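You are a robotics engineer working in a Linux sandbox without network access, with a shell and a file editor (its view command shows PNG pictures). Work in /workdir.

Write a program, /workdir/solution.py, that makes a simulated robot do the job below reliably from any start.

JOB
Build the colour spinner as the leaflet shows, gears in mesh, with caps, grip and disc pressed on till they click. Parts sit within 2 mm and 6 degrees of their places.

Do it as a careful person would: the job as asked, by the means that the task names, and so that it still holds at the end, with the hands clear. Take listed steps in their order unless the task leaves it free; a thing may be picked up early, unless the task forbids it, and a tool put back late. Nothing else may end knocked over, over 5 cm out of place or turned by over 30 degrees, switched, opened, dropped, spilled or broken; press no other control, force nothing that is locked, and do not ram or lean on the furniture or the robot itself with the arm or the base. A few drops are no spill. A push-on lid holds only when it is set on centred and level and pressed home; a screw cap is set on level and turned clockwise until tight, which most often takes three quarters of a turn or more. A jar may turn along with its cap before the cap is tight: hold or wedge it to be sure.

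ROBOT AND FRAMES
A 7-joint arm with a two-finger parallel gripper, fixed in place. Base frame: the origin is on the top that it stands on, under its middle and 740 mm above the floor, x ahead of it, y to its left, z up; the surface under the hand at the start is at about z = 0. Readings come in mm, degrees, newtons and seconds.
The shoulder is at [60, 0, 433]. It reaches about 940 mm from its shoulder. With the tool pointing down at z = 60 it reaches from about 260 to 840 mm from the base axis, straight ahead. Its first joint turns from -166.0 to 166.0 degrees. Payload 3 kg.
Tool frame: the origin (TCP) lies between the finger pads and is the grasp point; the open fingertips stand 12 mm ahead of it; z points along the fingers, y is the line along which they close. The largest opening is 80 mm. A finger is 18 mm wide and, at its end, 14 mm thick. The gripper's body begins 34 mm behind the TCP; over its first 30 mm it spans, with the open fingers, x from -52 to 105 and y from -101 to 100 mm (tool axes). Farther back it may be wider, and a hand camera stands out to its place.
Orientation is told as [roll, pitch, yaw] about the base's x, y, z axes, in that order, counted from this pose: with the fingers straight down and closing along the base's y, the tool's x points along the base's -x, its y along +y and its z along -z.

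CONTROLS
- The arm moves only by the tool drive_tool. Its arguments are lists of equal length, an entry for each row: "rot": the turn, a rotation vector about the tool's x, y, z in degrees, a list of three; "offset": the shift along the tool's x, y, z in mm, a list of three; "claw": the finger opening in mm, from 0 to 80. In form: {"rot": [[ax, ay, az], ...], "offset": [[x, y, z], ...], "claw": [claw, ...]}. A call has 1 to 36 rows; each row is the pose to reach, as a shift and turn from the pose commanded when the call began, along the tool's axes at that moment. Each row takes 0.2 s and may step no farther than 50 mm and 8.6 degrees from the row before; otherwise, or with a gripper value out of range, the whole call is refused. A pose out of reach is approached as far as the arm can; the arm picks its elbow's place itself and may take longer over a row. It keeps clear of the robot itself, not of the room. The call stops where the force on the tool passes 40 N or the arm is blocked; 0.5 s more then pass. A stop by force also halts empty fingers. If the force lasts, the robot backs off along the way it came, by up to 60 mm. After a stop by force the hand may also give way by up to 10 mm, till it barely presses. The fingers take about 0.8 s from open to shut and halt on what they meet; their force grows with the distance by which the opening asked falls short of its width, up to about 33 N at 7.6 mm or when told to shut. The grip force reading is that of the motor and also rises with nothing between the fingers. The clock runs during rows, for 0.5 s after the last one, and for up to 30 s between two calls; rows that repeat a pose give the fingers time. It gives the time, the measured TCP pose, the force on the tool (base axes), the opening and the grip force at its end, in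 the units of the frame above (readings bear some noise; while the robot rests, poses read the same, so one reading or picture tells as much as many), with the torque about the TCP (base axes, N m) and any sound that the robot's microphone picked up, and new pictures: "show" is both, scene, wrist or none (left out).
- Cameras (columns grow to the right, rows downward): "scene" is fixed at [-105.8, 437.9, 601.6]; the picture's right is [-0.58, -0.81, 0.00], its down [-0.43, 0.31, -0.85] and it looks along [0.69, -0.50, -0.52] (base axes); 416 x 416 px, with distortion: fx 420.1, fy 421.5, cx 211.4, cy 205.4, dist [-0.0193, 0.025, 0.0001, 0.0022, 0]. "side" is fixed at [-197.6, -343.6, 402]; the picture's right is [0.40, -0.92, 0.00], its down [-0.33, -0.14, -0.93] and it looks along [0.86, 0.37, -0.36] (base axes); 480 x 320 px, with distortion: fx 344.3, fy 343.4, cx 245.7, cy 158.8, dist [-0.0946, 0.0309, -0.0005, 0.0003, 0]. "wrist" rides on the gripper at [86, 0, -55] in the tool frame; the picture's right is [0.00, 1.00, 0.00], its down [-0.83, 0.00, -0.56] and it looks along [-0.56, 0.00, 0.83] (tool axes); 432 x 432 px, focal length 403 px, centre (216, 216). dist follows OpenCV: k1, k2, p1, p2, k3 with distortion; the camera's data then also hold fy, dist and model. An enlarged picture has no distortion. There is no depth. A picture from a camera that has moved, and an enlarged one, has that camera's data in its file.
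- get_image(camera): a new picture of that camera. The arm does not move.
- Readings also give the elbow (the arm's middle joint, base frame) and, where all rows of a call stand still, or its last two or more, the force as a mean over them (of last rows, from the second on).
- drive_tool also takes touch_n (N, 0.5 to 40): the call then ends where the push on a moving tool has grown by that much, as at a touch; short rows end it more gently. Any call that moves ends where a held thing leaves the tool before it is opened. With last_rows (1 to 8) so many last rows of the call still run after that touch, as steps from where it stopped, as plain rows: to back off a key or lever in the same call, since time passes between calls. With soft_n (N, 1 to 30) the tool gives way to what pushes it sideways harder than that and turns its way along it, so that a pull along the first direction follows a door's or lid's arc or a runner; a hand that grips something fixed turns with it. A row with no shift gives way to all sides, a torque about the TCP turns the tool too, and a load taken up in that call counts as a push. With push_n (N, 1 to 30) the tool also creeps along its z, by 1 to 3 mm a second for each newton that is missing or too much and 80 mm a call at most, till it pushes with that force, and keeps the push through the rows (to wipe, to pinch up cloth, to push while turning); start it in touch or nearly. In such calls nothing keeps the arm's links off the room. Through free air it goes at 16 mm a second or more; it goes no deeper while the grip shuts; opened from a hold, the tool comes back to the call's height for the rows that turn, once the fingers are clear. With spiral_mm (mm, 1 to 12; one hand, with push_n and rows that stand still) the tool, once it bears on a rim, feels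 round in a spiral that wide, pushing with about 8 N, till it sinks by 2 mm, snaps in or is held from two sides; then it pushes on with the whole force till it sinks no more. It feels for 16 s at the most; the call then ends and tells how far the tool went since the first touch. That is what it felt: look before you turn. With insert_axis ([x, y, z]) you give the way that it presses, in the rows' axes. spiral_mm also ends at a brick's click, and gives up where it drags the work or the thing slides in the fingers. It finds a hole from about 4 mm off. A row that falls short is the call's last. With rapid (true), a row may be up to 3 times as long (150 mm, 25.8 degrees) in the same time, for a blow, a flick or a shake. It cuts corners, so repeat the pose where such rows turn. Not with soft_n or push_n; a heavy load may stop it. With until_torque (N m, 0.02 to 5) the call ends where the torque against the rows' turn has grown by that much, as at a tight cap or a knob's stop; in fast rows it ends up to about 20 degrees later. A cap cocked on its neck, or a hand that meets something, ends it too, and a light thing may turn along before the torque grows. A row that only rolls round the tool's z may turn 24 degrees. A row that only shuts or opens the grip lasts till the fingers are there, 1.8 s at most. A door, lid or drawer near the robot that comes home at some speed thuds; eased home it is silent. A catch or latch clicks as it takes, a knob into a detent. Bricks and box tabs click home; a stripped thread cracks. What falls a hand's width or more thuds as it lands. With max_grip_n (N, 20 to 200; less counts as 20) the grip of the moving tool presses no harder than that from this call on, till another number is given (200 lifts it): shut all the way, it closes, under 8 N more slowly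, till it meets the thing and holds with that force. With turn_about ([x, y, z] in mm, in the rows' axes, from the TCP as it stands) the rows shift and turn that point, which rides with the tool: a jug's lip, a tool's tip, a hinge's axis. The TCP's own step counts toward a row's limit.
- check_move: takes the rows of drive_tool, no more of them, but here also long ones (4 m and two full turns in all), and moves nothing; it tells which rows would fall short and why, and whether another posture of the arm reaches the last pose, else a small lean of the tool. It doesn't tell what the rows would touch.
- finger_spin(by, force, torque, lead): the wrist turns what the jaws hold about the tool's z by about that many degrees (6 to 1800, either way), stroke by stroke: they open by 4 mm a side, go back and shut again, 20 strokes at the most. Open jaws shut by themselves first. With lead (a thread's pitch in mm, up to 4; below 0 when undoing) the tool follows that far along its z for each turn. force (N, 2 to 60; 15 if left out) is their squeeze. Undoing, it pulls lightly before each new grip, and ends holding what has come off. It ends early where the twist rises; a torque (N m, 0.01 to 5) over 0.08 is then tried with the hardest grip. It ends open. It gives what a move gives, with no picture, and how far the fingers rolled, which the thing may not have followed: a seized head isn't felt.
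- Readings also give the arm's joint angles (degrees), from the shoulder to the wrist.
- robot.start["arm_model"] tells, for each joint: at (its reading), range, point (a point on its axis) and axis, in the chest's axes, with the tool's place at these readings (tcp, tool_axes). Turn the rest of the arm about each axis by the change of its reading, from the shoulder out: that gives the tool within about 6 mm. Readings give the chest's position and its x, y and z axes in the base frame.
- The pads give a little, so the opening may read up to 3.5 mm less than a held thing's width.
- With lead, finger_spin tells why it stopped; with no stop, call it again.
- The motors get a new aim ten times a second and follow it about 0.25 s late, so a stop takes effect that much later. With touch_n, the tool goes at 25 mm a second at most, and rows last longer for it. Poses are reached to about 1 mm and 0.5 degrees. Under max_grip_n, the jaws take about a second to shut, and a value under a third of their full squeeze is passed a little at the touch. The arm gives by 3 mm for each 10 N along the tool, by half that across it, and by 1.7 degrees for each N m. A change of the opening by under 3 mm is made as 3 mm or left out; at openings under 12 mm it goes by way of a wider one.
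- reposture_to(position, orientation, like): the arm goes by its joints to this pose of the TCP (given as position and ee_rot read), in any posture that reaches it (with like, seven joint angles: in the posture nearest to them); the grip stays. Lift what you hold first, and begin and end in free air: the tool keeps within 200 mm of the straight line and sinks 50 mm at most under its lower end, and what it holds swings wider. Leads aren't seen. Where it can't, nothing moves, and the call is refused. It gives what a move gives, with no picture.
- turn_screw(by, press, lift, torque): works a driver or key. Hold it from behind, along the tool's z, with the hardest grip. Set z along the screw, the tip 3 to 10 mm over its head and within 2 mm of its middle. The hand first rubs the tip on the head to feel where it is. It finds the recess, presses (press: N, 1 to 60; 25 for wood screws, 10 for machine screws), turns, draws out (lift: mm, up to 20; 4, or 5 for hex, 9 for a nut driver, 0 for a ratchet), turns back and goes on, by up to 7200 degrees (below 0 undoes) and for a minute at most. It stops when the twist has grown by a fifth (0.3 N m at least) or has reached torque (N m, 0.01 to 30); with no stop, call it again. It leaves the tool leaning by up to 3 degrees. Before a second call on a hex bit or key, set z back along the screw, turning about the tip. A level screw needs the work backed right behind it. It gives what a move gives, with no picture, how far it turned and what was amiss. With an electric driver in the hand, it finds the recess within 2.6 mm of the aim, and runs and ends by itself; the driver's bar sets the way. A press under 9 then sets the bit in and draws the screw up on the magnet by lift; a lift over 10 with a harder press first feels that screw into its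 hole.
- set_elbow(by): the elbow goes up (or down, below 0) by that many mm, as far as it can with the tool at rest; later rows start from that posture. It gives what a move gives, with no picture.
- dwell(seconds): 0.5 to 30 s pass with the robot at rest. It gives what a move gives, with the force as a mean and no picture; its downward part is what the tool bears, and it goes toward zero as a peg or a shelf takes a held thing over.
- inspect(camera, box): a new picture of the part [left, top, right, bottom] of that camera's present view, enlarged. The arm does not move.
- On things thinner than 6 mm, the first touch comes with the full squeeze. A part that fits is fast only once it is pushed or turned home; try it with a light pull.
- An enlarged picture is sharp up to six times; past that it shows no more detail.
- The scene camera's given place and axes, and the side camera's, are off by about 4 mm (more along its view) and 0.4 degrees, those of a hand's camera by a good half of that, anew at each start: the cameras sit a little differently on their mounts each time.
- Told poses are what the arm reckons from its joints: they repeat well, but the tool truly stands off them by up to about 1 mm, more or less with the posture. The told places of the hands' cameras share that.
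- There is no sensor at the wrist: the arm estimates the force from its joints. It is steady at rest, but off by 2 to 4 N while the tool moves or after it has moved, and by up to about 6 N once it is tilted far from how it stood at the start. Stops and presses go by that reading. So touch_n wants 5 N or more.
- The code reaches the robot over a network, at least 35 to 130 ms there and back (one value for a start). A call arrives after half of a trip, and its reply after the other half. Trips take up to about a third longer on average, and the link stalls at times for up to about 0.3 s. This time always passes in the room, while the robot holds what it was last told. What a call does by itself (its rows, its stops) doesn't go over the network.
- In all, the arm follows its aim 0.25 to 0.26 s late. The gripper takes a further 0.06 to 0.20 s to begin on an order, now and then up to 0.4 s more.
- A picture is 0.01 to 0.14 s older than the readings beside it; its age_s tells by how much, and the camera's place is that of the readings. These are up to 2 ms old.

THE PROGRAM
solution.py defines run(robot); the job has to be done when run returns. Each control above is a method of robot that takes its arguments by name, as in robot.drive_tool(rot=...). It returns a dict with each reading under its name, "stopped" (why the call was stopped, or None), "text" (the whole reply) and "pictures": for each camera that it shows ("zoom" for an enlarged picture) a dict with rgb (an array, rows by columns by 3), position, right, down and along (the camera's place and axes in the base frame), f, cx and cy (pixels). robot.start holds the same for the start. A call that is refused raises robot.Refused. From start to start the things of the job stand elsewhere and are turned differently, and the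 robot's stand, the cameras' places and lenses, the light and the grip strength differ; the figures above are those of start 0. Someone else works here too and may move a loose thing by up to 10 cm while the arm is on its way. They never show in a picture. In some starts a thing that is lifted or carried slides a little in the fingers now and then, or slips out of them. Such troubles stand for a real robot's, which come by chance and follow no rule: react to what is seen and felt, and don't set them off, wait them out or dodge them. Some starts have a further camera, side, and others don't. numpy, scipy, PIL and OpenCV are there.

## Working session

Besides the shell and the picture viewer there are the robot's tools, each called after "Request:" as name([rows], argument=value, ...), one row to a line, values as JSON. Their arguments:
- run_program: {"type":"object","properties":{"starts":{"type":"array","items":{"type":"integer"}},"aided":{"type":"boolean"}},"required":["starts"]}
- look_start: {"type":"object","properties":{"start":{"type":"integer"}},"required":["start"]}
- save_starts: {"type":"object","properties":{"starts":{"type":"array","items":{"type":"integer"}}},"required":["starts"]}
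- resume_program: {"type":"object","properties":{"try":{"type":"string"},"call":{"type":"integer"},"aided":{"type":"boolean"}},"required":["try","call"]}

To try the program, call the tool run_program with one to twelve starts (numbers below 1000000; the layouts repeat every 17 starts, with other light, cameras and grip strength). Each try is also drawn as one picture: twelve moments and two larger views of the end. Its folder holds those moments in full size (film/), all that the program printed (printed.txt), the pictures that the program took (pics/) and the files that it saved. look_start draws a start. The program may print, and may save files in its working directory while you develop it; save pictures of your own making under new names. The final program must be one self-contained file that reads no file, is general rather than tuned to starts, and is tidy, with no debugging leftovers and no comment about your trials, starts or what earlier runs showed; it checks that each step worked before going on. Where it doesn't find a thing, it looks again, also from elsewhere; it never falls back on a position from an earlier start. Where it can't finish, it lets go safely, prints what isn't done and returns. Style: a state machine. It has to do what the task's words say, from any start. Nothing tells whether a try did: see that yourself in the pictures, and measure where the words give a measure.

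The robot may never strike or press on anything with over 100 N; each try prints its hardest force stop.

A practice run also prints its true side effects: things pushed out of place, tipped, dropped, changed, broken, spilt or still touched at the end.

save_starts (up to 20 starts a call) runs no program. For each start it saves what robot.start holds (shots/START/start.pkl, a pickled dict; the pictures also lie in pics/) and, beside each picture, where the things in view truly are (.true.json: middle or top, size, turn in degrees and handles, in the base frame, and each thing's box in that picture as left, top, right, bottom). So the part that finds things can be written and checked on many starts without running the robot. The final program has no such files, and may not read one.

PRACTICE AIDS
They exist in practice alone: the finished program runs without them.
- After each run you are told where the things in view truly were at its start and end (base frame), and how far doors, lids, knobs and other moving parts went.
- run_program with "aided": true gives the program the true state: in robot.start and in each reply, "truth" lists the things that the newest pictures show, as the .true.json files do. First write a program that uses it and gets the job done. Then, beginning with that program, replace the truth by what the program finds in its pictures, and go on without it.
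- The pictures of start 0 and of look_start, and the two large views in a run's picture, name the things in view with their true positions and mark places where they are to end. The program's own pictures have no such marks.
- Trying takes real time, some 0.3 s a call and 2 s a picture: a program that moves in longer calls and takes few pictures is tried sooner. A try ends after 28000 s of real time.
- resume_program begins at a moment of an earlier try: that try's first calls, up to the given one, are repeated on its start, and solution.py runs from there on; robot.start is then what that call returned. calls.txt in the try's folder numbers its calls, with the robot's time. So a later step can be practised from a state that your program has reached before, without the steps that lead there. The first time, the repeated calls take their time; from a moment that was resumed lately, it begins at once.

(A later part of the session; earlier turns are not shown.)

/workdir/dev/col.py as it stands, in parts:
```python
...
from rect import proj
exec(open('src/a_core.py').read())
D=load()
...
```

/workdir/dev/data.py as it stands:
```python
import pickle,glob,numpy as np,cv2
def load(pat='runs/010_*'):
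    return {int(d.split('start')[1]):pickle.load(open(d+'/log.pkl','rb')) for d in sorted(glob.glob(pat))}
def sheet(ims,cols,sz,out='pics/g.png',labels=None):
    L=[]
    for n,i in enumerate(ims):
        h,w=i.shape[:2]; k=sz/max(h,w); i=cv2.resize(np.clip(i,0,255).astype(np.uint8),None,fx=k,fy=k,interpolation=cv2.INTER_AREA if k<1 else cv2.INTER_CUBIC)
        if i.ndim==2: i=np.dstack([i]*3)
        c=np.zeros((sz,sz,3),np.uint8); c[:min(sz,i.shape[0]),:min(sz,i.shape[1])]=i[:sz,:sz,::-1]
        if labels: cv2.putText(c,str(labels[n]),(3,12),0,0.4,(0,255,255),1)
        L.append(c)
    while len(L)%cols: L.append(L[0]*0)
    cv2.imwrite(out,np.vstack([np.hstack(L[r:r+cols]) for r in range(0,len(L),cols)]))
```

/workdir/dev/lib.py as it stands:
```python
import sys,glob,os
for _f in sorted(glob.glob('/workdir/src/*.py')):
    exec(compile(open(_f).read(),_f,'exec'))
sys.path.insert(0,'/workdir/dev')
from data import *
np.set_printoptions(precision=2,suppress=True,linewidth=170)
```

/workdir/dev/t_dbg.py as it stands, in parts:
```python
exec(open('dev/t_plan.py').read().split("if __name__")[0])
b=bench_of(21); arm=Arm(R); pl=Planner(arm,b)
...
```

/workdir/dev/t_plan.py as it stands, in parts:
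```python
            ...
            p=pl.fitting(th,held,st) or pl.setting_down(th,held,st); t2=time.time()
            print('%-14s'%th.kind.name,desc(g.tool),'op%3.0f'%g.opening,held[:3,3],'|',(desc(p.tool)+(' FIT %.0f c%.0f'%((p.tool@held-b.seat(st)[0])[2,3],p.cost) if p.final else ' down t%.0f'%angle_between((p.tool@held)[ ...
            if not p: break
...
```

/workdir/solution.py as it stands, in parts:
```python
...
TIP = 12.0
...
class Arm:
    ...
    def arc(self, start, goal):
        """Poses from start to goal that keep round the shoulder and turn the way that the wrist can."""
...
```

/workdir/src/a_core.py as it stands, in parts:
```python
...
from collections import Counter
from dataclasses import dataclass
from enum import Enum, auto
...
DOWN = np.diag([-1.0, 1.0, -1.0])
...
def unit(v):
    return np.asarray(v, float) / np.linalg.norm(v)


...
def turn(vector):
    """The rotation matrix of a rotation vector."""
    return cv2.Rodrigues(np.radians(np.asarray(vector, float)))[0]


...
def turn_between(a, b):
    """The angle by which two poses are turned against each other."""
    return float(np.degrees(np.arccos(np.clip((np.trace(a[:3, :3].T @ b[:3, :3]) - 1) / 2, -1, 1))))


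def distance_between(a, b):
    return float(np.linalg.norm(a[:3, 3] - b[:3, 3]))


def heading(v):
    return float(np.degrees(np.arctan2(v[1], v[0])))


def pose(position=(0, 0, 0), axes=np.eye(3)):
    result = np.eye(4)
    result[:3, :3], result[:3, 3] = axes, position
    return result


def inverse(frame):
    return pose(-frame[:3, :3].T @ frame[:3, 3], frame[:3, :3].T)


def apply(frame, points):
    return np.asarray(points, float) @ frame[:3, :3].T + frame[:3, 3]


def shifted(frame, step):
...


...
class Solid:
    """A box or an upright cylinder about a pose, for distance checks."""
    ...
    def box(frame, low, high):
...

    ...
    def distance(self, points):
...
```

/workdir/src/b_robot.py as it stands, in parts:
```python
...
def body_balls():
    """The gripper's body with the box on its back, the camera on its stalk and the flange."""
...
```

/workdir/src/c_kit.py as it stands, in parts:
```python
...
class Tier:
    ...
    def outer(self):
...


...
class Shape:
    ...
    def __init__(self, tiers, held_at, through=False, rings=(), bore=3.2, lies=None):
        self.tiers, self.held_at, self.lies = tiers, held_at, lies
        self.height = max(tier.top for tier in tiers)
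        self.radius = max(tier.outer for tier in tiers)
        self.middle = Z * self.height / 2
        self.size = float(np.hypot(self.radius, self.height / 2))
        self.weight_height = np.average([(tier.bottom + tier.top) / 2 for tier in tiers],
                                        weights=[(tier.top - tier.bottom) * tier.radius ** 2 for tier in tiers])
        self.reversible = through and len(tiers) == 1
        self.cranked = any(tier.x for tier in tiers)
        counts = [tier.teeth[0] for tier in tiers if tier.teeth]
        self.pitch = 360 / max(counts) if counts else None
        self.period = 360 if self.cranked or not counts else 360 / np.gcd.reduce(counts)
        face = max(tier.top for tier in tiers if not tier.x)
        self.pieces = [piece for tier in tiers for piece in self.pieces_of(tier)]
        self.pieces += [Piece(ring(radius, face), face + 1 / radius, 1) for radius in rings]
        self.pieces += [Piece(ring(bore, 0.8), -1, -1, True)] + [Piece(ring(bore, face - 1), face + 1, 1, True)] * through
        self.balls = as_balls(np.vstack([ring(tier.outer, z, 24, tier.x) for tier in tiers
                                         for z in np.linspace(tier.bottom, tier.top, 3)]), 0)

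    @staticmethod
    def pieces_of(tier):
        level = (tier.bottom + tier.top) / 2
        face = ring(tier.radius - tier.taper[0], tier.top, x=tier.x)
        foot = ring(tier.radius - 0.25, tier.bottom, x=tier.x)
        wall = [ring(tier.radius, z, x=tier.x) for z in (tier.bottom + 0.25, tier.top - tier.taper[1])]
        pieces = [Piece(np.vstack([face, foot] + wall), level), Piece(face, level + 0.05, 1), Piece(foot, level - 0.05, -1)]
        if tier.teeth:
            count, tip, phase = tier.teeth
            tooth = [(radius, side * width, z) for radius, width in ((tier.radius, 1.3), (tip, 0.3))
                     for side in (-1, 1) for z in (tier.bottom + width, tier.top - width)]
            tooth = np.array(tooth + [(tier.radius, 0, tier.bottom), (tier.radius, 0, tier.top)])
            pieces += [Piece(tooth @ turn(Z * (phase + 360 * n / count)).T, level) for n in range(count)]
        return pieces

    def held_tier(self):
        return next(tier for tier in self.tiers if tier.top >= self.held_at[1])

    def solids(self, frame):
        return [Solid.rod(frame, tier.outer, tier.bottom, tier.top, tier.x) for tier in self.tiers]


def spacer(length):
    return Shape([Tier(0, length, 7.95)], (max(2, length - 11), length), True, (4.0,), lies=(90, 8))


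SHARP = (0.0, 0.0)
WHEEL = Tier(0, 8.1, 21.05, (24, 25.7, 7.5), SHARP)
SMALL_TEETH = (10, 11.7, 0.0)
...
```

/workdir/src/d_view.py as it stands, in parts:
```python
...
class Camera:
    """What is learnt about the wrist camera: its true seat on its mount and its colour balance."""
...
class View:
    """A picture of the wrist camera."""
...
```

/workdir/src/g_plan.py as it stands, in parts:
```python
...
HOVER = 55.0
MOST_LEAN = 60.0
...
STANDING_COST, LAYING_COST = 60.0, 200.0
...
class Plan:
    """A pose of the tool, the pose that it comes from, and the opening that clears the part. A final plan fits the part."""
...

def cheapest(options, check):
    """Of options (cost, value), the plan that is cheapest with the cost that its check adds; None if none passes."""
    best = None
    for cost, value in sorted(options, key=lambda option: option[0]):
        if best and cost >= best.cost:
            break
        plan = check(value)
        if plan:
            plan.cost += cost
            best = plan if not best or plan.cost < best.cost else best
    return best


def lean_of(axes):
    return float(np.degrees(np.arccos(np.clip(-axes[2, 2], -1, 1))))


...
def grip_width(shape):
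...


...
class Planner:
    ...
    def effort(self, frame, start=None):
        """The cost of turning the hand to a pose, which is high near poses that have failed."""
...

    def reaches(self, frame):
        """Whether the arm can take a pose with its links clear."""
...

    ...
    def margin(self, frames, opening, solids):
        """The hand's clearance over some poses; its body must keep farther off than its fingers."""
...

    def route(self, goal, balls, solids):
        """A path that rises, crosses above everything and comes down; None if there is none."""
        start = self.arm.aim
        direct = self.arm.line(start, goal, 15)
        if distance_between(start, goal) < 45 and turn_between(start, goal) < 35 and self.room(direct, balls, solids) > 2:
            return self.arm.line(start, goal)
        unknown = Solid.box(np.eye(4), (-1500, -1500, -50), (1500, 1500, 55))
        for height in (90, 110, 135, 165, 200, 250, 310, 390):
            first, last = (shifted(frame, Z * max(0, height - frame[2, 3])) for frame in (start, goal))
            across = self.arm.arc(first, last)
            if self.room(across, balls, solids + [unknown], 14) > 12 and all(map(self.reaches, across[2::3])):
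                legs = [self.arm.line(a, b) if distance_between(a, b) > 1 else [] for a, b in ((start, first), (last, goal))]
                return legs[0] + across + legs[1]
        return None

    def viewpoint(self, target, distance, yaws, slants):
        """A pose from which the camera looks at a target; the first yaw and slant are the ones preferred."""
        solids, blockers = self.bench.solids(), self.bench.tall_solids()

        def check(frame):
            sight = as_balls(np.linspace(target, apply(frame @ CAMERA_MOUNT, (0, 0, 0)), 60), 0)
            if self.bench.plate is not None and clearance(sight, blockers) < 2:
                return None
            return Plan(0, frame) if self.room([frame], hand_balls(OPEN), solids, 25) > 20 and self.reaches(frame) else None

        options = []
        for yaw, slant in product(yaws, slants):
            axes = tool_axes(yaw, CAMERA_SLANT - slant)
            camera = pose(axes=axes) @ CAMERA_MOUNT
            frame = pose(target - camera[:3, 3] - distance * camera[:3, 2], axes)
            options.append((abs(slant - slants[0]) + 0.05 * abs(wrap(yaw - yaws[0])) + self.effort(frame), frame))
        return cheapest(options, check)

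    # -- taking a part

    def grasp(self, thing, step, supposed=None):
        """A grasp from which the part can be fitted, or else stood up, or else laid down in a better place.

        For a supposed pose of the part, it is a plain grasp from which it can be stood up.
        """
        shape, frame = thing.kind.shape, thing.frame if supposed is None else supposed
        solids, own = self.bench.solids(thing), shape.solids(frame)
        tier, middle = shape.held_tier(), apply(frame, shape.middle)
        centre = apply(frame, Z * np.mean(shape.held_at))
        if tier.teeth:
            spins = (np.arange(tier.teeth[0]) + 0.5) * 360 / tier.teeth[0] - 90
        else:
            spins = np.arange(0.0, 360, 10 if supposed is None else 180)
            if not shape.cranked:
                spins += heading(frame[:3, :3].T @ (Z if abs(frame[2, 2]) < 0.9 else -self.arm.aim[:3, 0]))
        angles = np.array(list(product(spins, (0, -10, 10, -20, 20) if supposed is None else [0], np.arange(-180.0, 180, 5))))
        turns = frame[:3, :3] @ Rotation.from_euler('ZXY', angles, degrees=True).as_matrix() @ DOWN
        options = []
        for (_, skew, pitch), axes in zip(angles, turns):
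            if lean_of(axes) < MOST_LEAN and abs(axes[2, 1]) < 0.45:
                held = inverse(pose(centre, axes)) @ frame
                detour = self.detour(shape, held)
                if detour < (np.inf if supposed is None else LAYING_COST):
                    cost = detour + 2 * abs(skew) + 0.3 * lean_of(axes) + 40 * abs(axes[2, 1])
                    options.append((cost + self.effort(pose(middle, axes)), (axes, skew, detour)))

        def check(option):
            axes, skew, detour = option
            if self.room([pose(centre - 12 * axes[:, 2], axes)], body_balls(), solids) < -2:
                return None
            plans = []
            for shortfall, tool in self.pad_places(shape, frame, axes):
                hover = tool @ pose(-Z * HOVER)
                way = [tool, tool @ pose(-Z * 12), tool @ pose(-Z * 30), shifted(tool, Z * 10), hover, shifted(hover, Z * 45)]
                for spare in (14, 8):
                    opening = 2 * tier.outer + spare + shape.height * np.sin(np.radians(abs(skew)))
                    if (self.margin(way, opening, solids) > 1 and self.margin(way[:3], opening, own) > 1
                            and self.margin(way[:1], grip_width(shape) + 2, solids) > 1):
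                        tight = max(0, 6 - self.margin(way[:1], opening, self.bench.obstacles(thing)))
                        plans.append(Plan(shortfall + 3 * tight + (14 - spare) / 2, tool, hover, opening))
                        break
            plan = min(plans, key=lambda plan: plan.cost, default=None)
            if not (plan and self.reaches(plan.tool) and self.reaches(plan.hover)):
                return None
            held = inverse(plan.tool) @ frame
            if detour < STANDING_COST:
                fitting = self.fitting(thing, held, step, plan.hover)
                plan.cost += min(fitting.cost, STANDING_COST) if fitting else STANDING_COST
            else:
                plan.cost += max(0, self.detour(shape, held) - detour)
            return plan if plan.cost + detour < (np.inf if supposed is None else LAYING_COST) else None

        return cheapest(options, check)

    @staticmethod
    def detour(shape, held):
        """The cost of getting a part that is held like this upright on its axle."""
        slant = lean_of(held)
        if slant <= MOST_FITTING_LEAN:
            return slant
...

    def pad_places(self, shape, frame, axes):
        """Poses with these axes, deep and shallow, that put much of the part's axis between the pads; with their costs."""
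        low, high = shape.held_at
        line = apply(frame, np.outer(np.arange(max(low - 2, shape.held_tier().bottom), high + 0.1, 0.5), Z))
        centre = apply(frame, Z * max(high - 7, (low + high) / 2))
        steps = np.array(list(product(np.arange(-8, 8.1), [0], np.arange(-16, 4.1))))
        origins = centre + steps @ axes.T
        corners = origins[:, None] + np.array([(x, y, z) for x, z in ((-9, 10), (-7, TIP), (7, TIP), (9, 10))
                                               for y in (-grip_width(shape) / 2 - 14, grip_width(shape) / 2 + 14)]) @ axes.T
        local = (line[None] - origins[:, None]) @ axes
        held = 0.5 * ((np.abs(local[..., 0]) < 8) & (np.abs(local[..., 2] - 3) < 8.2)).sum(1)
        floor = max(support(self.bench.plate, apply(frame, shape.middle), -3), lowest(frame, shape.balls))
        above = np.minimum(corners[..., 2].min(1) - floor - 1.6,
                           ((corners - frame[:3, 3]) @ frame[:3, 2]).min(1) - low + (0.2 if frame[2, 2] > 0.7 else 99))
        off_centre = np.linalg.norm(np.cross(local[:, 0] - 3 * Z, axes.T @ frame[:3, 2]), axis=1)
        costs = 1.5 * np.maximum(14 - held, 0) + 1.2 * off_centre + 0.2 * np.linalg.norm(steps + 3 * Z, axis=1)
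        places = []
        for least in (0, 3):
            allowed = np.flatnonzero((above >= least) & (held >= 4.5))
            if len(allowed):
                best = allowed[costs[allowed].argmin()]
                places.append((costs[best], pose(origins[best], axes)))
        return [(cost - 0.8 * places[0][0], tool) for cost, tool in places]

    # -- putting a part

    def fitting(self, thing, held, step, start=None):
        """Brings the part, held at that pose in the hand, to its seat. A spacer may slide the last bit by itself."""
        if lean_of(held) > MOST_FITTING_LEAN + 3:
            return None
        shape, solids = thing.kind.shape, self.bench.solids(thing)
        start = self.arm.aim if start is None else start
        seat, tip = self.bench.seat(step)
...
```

```bash
cd /workdir && python3 - <<'E'
p='src/g_plan.py'; s=open(p).read()
a=s.index("def cheapest"); b=s.index("def lean_of")
s=s[:a]+'''def cheapest(options, check, enough=12):
    """Of options (cost, value), the plan that is cheapest with the cost that its check adds; None if none passes."""
    plans = []
    for cost, value in sorted(options, key=lambda option: option[0]):
        if any(cost >= plan.cost for plan in plans) or len(plans) >= enough:
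            break
        plan = check(value)
        if plan:
            plans.append(replace(plan, cost=plan.cost + cost))
    return min(plans, key=lambda plan: plan.cost, default=None)


'''+s[b:]
a=s.index("    def route(self"); b=s.index("    def viewpoint")
s=s[:a]+'''    def leg(self, frame, height, balls, solids):
        """A free pose at that height or above to which the hand can rise, straight or away from the robot; else None."""
        rise = max(0.0, height - frame[2, 3])
        outward = unit((frame[:3, 3] - self.arm.kinematics.shoulder) * (1, 1, 0))
        least = min(2, self.room([frame], balls, solids) - 0.5)
        for share in (0, 0.5, 1, 1.5):
            top = shifted(frame, Z * rise + outward * share * max(rise, 20))
            if (self.room([top], balls, solids, 14) > 12 and self.room(self.arm.line(frame, top, 12), balls, solids) > least
                    and self.reaches(top)):
                return top
        return None

    def route(self, goal, balls, solids):
        """A path that rises, crosses above everything and comes down; None if there is none."""
        start = self.arm.aim
        direct = self.arm.line(start, goal, 15)
        if distance_between(start, goal) < 45 and turn_between(start, goal) < 35 and self.room(direct, balls, solids) > 2:
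            return self.arm.line(start, goal)
        unknown = Solid.box(np.eye(4), (-1500, -1500, -50), (1500, 1500, 55))
        for height in (90, 110, 135, 165, 200, 250, 310, 390):
            first, last = (self.leg(frame, height, balls, solids) for frame in (start, goal))
            across = [] if first is None or last is None else self.arm.arc(first, last)
            if across and self.room(across, balls, solids + [unknown], 14) > 12 and all(map(self.reaches, across[2::3])):
                legs = [self.arm.line(a, b) if distance_between(a, b) > 1 else [] for a, b in ((start, first), (last, goal))]
                return legs[0] + across + legs[1]
        return None

'''+s[b:]
a=s.index("    # -- taking a part"); b=s.index("    @staticmethod\n    def detour")
s=s[:a]+'''    # -- taking a part

    def grasp(self, thing, step, supposed=None):
        """A grasp from which the part can be fitted, or else stood up, or else laid down in a better place.

        For a supposed pose of the part, it is a plain grasp from which it can be stood up.
        """
        shape, frame = thing.kind.shape, thing.frame if supposed is None else supposed
        solids, obstacles, own = self.bench.solids(thing), self.bench.obstacles(thing), shape.solids(frame)
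        tier, centre = shape.held_tier(), apply(frame, shape.grasp_point)
        most_detour = np.inf if supposed is None else LAYING_COST
        if tier.teeth:
            spins = (np.arange(tier.teeth[0]) + 0.5) * 360 / tier.teeth[0] - 90
        else:
            spins = np.arange(0.0, 360, 10 if supposed is None else 180)
            if not shape.cranked:
                spins += heading(frame[:3, :3].T @ (Z if abs(frame[2, 2]) < 0.9 else -self.arm.aim[:3, 0]))
        options = []
        for skew, pitch in product((0, -10, 10, -20, 20) if supposed is None else [0], np.arange(-180.0, 180, 5)):
            slant = turn(X * skew) @ turn(Y * pitch) @ DOWN
            turns = frame[:3, :3] @ Rotation.from_euler('z', spins, degrees=True).as_matrix() @ slant
            turns = turns[(-turns[:, 2, 2] > np.cos(np.radians(MOST_LEAN))) & (np.abs(turns[:, 2, 1]) < 0.45)]
            detour = self.detour(shape, inverse(pose(shape.grasp_point, slant))) if len(turns) else np.inf
            options += [(detour + 2 * abs(skew) + 0.3 * lean_of(axes) + 40 * abs(axes[2, 1]) + self.effort(pose(centre, axes)),
                         (axes, skew, detour)) for axes in turns if detour < most_detour]

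        def check(option):
            axes, skew, detour = option
            nominal = pose(centre - 6 * axes[:, 2], axes)
            if self.room([nominal], body_balls(), solids) < -8 or not self.reaches(nominal):
                return None
            for spare in (14, 7):
                opening = 2 * tier.outer + spare + min(shape.height, 18) * np.sin(np.radians(abs(skew)))
                for shortfall, tool in self.pad_places(shape, frame, axes, opening, solids):
                    hover = tool @ pose(-Z * HOVER)
                    way = [tool, tool @ pose(-Z * 12), tool @ pose(-Z * 30), shifted(tool, Z * 8), hover]
                    if min(self.margin(way, opening, solids), self.margin(way[:3], opening, own)) < 0.8:
                        continue
                    if not (self.reaches(tool) and self.reaches(hover)):
                        return None
                    held = inverse(tool) @ frame
                    if detour < STANDING_COST:
                        fitting = self.fitting(thing, held, step, hover)
                        further = np.clip(fitting.cost - 12, 0, STANDING_COST) if fitting else STANDING_COST
                    else:
                        further = max(0, self.detour(shape, held) - detour)
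                    tight = max(0, 6 - self.margin(way[:1], opening, obstacles))
                    cost = shortfall + 3 * tight + (14 - spare) / 2 + further
                    return Plan(cost, tool, hover, opening) if detour + further < most_detour else None
            return None

        return cheapest(options, check, 12 if supposed is None else 1)

'''+s[b:]
a=s.index("    def pad_places"); b=s.index("    # -- putting a part")
s=s[:a]+'''    @staticmethod
    def pad_places(shape, frame, axes, opening, solids):
        """Poses with these axes, deep and shallow, that put much of the part's axis between the pads; with their costs."""
        (low, high), tier, centre = shape.held_at, shape.held_tier(), apply(frame, shape.grasp_point)
        line = apply(frame, np.outer(np.arange(max(low - 2, tier.bottom), high + 0.1, 0.5), Z))
        steps = np.array(list(product(np.arange(-9, 9.1), [0], np.arange(-14, 4.1))))
        origins = centre + steps @ axes.T
        local = (line[None] - origins[:, None]) @ axes
        held = 0.5 * ((np.abs(local[..., 0]) < 8.2) & (np.abs(local[..., 2] - 3) < 8.2)).sum(1)
        corners = [(x, side * y, z) for x, z in ((-9, 4), (-9, 10), (-7, TIP), (0, TIP), (7, TIP), (9, 10), (9, 4))
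                   for y in (grip_width(shape) / 2, opening / 2 + 7, opening / 2 + 14) for side in (-1, 1)]
        corners = origins[:, None] + np.array(corners) @ axes.T
        room = np.min([solid.distance(corners).min(1) for solid in solids if solid.distance(centre) < 70]
                      + [np.full(len(origins), 9.0)], axis=0)
        if axes[:, 2] @ frame[:3, 2] < -0.85:
            room = np.minimum(room, ((corners - frame[:3, 3]) @ frame[:3, 2]).min(1) - low + 1.8)
        off_centre = np.linalg.norm(np.cross(local[:, 0] - 3 * Z, axes.T @ frame[:3, 2]), axis=1)
        costs = (1.5 * np.maximum(min(14, held.max()) - held, 0) + 1.2 * off_centre + 8 * np.maximum(1.7 - room, 0)
                 + 0.2 * np.linalg.norm(steps + 3 * Z, axis=1))
        places = []
        for allowed in (room > 1, room > 3.5, (room > 1) & (steps[:, 2] < -7)):
            allowed = np.flatnonzero(allowed & (held >= 4.5))
            if len(allowed):
                best = allowed[costs[allowed].argmin()]
                places.append((0.5 * costs[best], pose(origins[best], axes)))
        return places

'''+s[b:]
open(p,'w').write(s)
p='src/c_kit.py'; s=open(p).read()
s=s.replace("""        self.size = float""","""        self.grasp_point = Z * max(held_at[1] - 7, np.mean(held_at))
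        self.size = float""")
open(p,'w').write(s)
p='src/a_core.py'; s=open(p).read()
s=s.replace("from dataclasses import dataclass","from dataclasses import dataclass, replace")
open(p,'w').write(s)
p='dev/t_plan.py'; s=open(p).read()
s=s.replace("            print('%-14s'","            if lean_of(g.tool)>1 or not r or not p or not p.final or t2-t0>3 or p.cost>10: print('%-14s'")
open(p,'w').write(s)
E
(time python3 dev/t_plan.py 18 21 19 22 > /tmp/a.txt) 2>&1 | grep real & python3 dev/t_plan.py 28 31 32 33 > /tmp/b.txt; wait; cat /tmp/a.txt /tmp/b.txt
```

```text
real	2m41.068s
-- 18
tall pinion    yaw  38 pitch-27 roll -0 op 28 [-27.77   0.    13.32] | yaw  38 pitch 60 roll -0 down t15  0.4 0.1s
medium spacer  yaw -26 pitch 15 roll -0 op 30 [-4.75  0.   22.01] | yaw -26 pitch 15 roll -0 FIT 10 c6  7.3 0.4s
yellow gear    yaw  63 pitch-15 roll  0 op 37 [ 5.75  0.   23.01] | yaw  78 pitch-15 roll -0 FIT -0 c1  0.5 0.1s
long spacer    yaw  78 pitch -0 roll  0 op 30 [-0.  -0.  31.5] | yaw  90 pitch  0 roll  0 FIT 10 c10  9.4 0.8s
axle cap       yaw  20 pitch 20 roll -0 op 28 [-5.39 -0.   14.58] | yaw -22 pitch 20 roll  0 FIT 0 c2  1.6 0.4s
crank grip     yaw  13 pitch-25 roll 10 op 22 [-9.78  0.   17.49] | yaw  41 pitch 59 roll -0 down t6  0.8 0.2s
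-- 21
medium spacer  yaw 155 pitch-15 roll -0 op 30 [ 4.75  0.   22.01] | yaw-133 pitch-15 roll -0 FIT 5 c8  7.3 0.7s
yellow gear    yaw -27 pitch 20 roll -0 op 37 [-6.96 -0.   22.63] | yaw  -8 pitch 20 roll  0 FIT 0 c1  0.4 0.4s
long spacer    yaw  -8 pitch -0 roll -0 op 30 [ 0.   0.  31.5] | yaw  34 pitch  0 roll -0 FIT 10 c8  9.0 0.7s
crank gear     yaw  36 pitch 10 roll  0 op 32 [-3.52  0.   23.28] | yaw-143 pitch 10 roll -0 FIT 0 c9  4.2 0.1s
axle cap on axle D NO GRASP [101.45 231.26   7.76] 1.1s
crank grip     yaw 163 pitch -0 roll -0 op 28 [-13.  -0.   7.] | yaw 163 pitch  0 roll  0 down t90  0.5 0.7s
crank grip     yaw 163 pitch-30 roll  0 op 28 [-7.26  0.   13.5 ] | yaw 163 pitch 57 roll -0 down t3  0.5 0.1s
-- 19
medium spacer  yaw 159 pitch-15 roll  0 op 30 [ 4.75 -0.   22.01] | yaw-135 pitch-15 roll  0 FIT 5 c6  5.5 0.5s
yellow gear    yaw -27 pitch 20 roll -0 op 37 [-6.96  0.   22.63] | yaw  -3 pitch 20 roll -0 FIT -0 c1  0.4 0.4s
long spacer    yaw  -3 pitch  0 roll  0 op 30 [ 0.   0.  31.5] | yaw  33 pitch  0 roll -0 FIT 10 c7  9.0 0.8s
crank gear     yaw  -8 pitch 11 roll  9 op 32 [ 0.  -0.  22.5] | yaw  10 pitch -0 roll  0 FIT 0 c8  1.9 0.1s
axle cap       yaw  90 pitch 35 roll  0 op 28 [-9.02  0.   12.73] | yaw  90 pitch 35 roll -0 down t0  2.0 0.2s
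crank grip     yaw-122 pitch  5 roll -0 op 28 [13.95 -0.    8.13] | yaw 178 pitch  5 roll -0 down t90  1.5 0.9s
crank grip     yaw 178 pitch 55 roll -0 op 28 [ 3.46 -0.   17.65] | yaw -92 pitch-35 roll  0 down t0  0.3 0.1s
crank grip     yaw -82 pitch  0 roll  0 op 28 [ 0.  0. 16.] | yaw-130 pitch  0 roll  0 FIT -0 c2 NO ROUTE 0.6 1.6s
  NO ROUTE 2
-- 22
medium spacer  yaw  23 pitch 20 roll -0 op 30 [-6.96 -0.   21.63] | yaw  23 pitch 20 roll  0 FIT 10 c6  8.1 0.4s
yellow gear    yaw  36 pitch 25 roll  0 op 37 [-9.13 -0.   22.14] | yaw  36 pitch 25 roll  0 down t0  1.1 0.1s
long spacer    yaw  30 pitch -0 roll  0 op 30 [ 0.  -0.  31.5] | yaw  12 pitch  0 roll  0 FIT 10 c7  10.4 0.9s
crank gear     yaw -11 pitch  5 roll  0 op 32 [-1.26  0.   22.44] | yaw  42 pitch  5 roll -0 FIT 0 c9  2.9 0.0s
axle cap       yaw  22 pitch 30 roll  0 op 28 [-7.5  -0.   14.06] | yaw  22 pitch 30 roll  0 down t0  2.3 0.2s
axle cap       yaw  22 pitch 15 roll  0 op 28 [-3.81  0.   14.76] | yaw  22 pitch 15 roll  0 FIT 0 c0  3.2 0.0s
crank grip     yaw  94 pitch  5 roll -0 op 28 [-10.95   0.     5.87] | yaw  94 pitch  5 roll -0 down t90  2.1 0.4s
crank grip     yaw  94 pitch-30 roll  0 op 28 [-7.26  0.   13.5 ] | yaw  94 pitch 57 roll -0 down t3  0.4 0.1s
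-- 28
short spacer   yaw  40 pitch -0 roll  0 op 30 [-0. -0. 14.] | yaw -44 pitch  0 roll  0 FIT 0 c4  2.8 0.2s
medium spacer  yaw -49 pitch  5 roll -0 op 30 [-1.26 -0.   21.44] | yaw -49 pitch  5 roll  0 FIT 10 c6  6.0 0.5s
yellow gear    yaw -45 pitch 25 roll -0 op 37 [-9.13  0.   22.14] | yaw -43 pitch 25 roll -0 FIT 0 c0  1.2 0.0s
long spacer    yaw -43 pitch -0 roll  0 op 30 [ 0.   0.  31.5] | yaw -43 pitch -0 roll -0 FIT 10 c6  9.5 0.6s
crank gear     yaw-132 pitch 25 roll  2 op 32 [ 0.   0.  22.5] | yaw -46 pitch -0 roll -0 FIT -0 c11  0.4 0.1s
axle cap       yaw  -8 pitch 30 roll -0 op 28 [-7.5   0.   14.06] | yaw  -8 pitch 30 roll -0 down t0  1.9 0.2s
axle cap       yaw  12 pitch 15 roll  0 op 28 [-3.81  0.   14.76] | yaw -12 pitch 15 roll  0 FIT 0 c1  1.7 0.1s
crank grip     yaw  21 pitch 10 roll -0 op 28 [-9.8  -0.    5.74] | yaw  21 pitch 10 roll  0 down t90  1.5 0.4s
crank grip     yaw  21 pitch-25 roll  0 op 28 [-7.78 -0.   12.49] | yaw  21 pitch 56 roll  0 down t9  0.5 0.1s
-- 31
tall pinion    yaw-125 pitch  2 roll  0 op 28 [27.45 -0.   -1.25] | yaw-125 pitch  2 roll -0 down t102  0.5 0.2s
tall pinion    yaw-125 pitch 47 roll -0 op 28 [21.49 -0.   21.65] | yaw 175 pitch-46 roll  0 down t9  0.6 0.2s
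medium spacer  yaw 126 pitch-10 roll  0 op 30 [ 3.52 -0.   22.28] | yaw 132 pitch-10 roll  0 FIT 5 c6  6.6 0.4s
yellow gear    yaw  63 pitch-15 roll -0 op 37 [ 5.75 -0.   23.01] | yaw  82 pitch-15 roll  0 FIT -0 c1  0.5 0.1s
long spacer    yaw  82 pitch  0 roll  0 op 30 [ 0.   0.  31.5] | yaw 124 pitch  0 roll -0 FIT 10 c8  9.3 0.8s
axle cap       yaw -10 pitch 15 roll  0 op 28 [-3.81  0.   14.76] | yaw -22 pitch 15 roll -0 FIT 0 c1  1.7 0.2s
crank grip     yaw  79 pitch 55 roll -0 op 28 [ 3.46  0.   17.65] | yaw 169 pitch-35 roll -0 down t0  0.4 0.2s
-- 32
medium spacer  yaw  -7 pitch  0 roll -0 op 30 [-0.   0.  21.5] | yaw -37 pitch -0 roll -0 FIT 10 c7  6.7 0.7s
yellow gear    yaw  63 pitch-15 roll  0 op 37 [ 5.75  0.   23.01] | yaw  79 pitch-15 roll -0 FIT 0 c1  0.5 0.1s
long spacer    yaw  79 pitch  0 roll  0 op 30 [ 0.   0.  31.5] | yaw 127 pitch  0 roll -0 FIT 10 c8  9.7 0.8s
crank gear     yaw-119 pitch -0 roll -0 op 32 [ 0.  -0.  22.5] | yaw 139 pitch  0 roll  0 FIT -0 c17  1.2 0.2s
axle cap       yaw  11 pitch 30 roll -0 op 28 [-7.5  -0.   14.06] | yaw  11 pitch 30 roll  0 down t0  1.9 0.2s
axle cap       yaw  -9 pitch 10 roll  0 op 28 [-2.22  0.   14.89] | yaw -21 pitch 10 roll  0 FIT 0 c1  2.3 0.1s
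crank grip     yaw -11 pitch  0 roll -0 op 28 [ 0.  0. 26.] | yaw -41 pitch -0 roll -0 FIT -0 c1  3.1 0.1s
-- 33
medium spacer  yaw  50 pitch  5 roll -0 op 30 [-2.26  0.   26.44] | yaw  50 pitch  5 roll -0 FIT 5 c3  5.1 0.3s
yellow gear    yaw -27 pitch 20 roll  0 op 37 [-6.96 -0.   22.63] | yaw -14 pitch 20 roll  0 FIT -0 c1  0.4 0.1s
long spacer    yaw -14 pitch  0 roll -0 op 30 [ 0.  -0.  31.5] | yaw  34 pitch  0 roll  0 FIT 10 c8  9.4 0.8s
crank gear     yaw  95 pitch 15 roll -0 op 32 [-5.75  0.   23.01] | yaw -86 pitch 15 roll -0 FIT 0 c16  3.3 0.1s
axle cap       yaw  82 pitch 40 roll -0 op 28 [-8.5  -0.   13.36] | yaw  82 pitch 40 roll  0 down t0  1.2 0.2s
crank grip on the crank gear NO GRASP [532.18 340.34   8.06] 7.0s
```

```bash
cd /workdir && cat dev/t_ba.py | head -40; python3 - <<'E'
exec(open('dev/lib.py').read())
D=load()
for s,d in D.items():
    M=np.array([(inverse(e['at'])@View(e['pic'],Camera()).told)[:3,3] for e in d['log']]); e=d['log'][0]['pic']
    print(s,M.mean(0),M.std(0),e['f'],e['cx'],e['cy'],e['rgb'].shape)
E
sed -n 1,12p runs/008_start0/calls.txt | cut -c1-200
```

```text
exec(open('dev/lib.py').read())
D=load(); out={}; ALL={}; AR=[]
def tip(v,P,x,z):
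    p=apply(P,(x,0,z)); pts=grid(P,(x-4.5,-4.5),(x+4.5,4.5),.1,z); px=v.project(pts)
    if not v.shows(px).all(): return None
    g=sample(v.rgb.mean(2),px); gx,gy=cv2.Sobel(blurred(g,2),-1,1,0),cv2.Sobel(blurred(g,2),-1,0,1)
    best=(0,)
    a=np.linspace(0,2*np.pi,40,endpoint=False)
    for r in (2.0,):
      sc=sum(np.sqrt(np.abs(np.roll(gx*np.cos(t)+gy*np.sin(t),(-int(round(r*10*np.sin(t))),-int(round(r*10*np.cos(t)))),(0,1)))) for t in a)
    sc=blurred(sc,1.5)[30:61,30:61]; i,j=np.unravel_index(sc.argmax(),sc.shape)
    return px[i+30,j+30]
for s,d in D.items():
    cam=Camera(); L=d['log']; t=[t for t in d['truth'] if t['name']=='gear plate'][0]
    v=View(L[0]['pic'],cam); sc,P=find_plate(v); cam.gains=balance(v,P)
    S=[]
    for e in L:
        if e['name']=='plate':
            v=View(e['pic'],cam); B=[Solid.rod(P,3.5,22,z,x) for x,z in AXLES.values()]; m=see_marks(v,P,10); S.append((v,m)); P,mis=adjust(S,P,cam)
    S=[(v,see_marks(v,P,3,B)) for v,m in S]; P,mis=adjust(S,P,cam)
    print(s,L[0]['pic']['f'],[''.join(str([mm[0][0] for mm in MARKS].index(p[0])) for p,_ in m) for v,m in S],'%.2f'%mis,P[:3,3]-(t['centre'][:2]+[0]),'%.2f'%wrap(heading(P[:3,0])-t['yaw']),cam.seat[:3,3],turn_vector(cam.seat[:3,:3]))
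    out[s]=(cam.seat,cam.gains,P)
    T=[]
    for x,z in AXLES.values():
        ob=[(v,tip(v,P,x,z)) for v,m in S]; ob=[o for o in ob if o[1] is not None]
        r=least_squares(lambda q:np.ravel([(v.project(apply(P,q))-px)/v.scale(P[:3,3]) for v,px in ob])/.15,[x,0,z],loss='cauchy'); T.append(r.x)
    print('    ',np.ravel(T)); ALL[s]=T
    # pegs
    G=[]
    for px,py in PEGS:
        e=[e for e in L if e['name']=='survey'][0 if px<0 else 2]; v=View(e['pic'],cam)
        pts=grid(P,(px-8,py-8),(px+8,py+8),.25,18); lk=blurred(likeness(sample(v.rgb,v.project(pts)),(-55,0.1)),6); i=np.unravel_index(lk.argmax(),lk.shape)
        G.append(apply(inverse(P),pts[i])[:2])
    AR.append(G)
print(np.median(list(ALL.values()),0)); print(np.median(AR,0).ravel()); print(np.std(AR,0).ravel())
pickle.dump(out,open('dev/cal.pkl','wb'))
18 [ 85.55  -0.27 -54.65] [0.31 0.25 0.19] 402.7 216.0 216.0 (432, 432, 3)
19 [ 85.83  -0.28 -54.71] [0.24 0.27 0.15] 402.7 216.0 216.0 (432, 432, 3)
21 [ 85.86  -0.05 -54.57] [0.45 0.4  0.18] 402.7 216.0 216.0 (432, 432, 3)
22 [ 85.26   0.07 -54.77] [0.41 0.44 0.18] 402.7 216.0 216.0 (432, 432, 3)
28 [ 85.48  -0.28 -54.68] [0.45 0.26 0.2 ] 402.7 216.0 216.0 (432, 432, 3)
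31 [ 85.61   0.27 -54.62] [0.35 0.55 0.13] 402.7 216.0 216.0 (432, 432, 3)
32 [ 85.79   0.44 -54.57] [0.38 0.28 0.19] 402.7 216.0 216.0 (432, 432, 3)
33 [ 85.34  -0.09 -54.58] [0.25 0.3  0.2 ] 402.7 216.0 216.0 (432, 432, 3)
1 1.4 s drive_tool
2 3.6 s drive_tool
3 4.6 s drive_tool
4 6.1 s drive_tool
5 6.2 s inspect
6 7.2 s drive_tool
7 7.4 s inspect
8 8.6 s drive_tool
9 10.0 s drive_tool
10 11.1 s drive_tool
11 11.9 s drive_tool
12 13.1 s drive_tool
```

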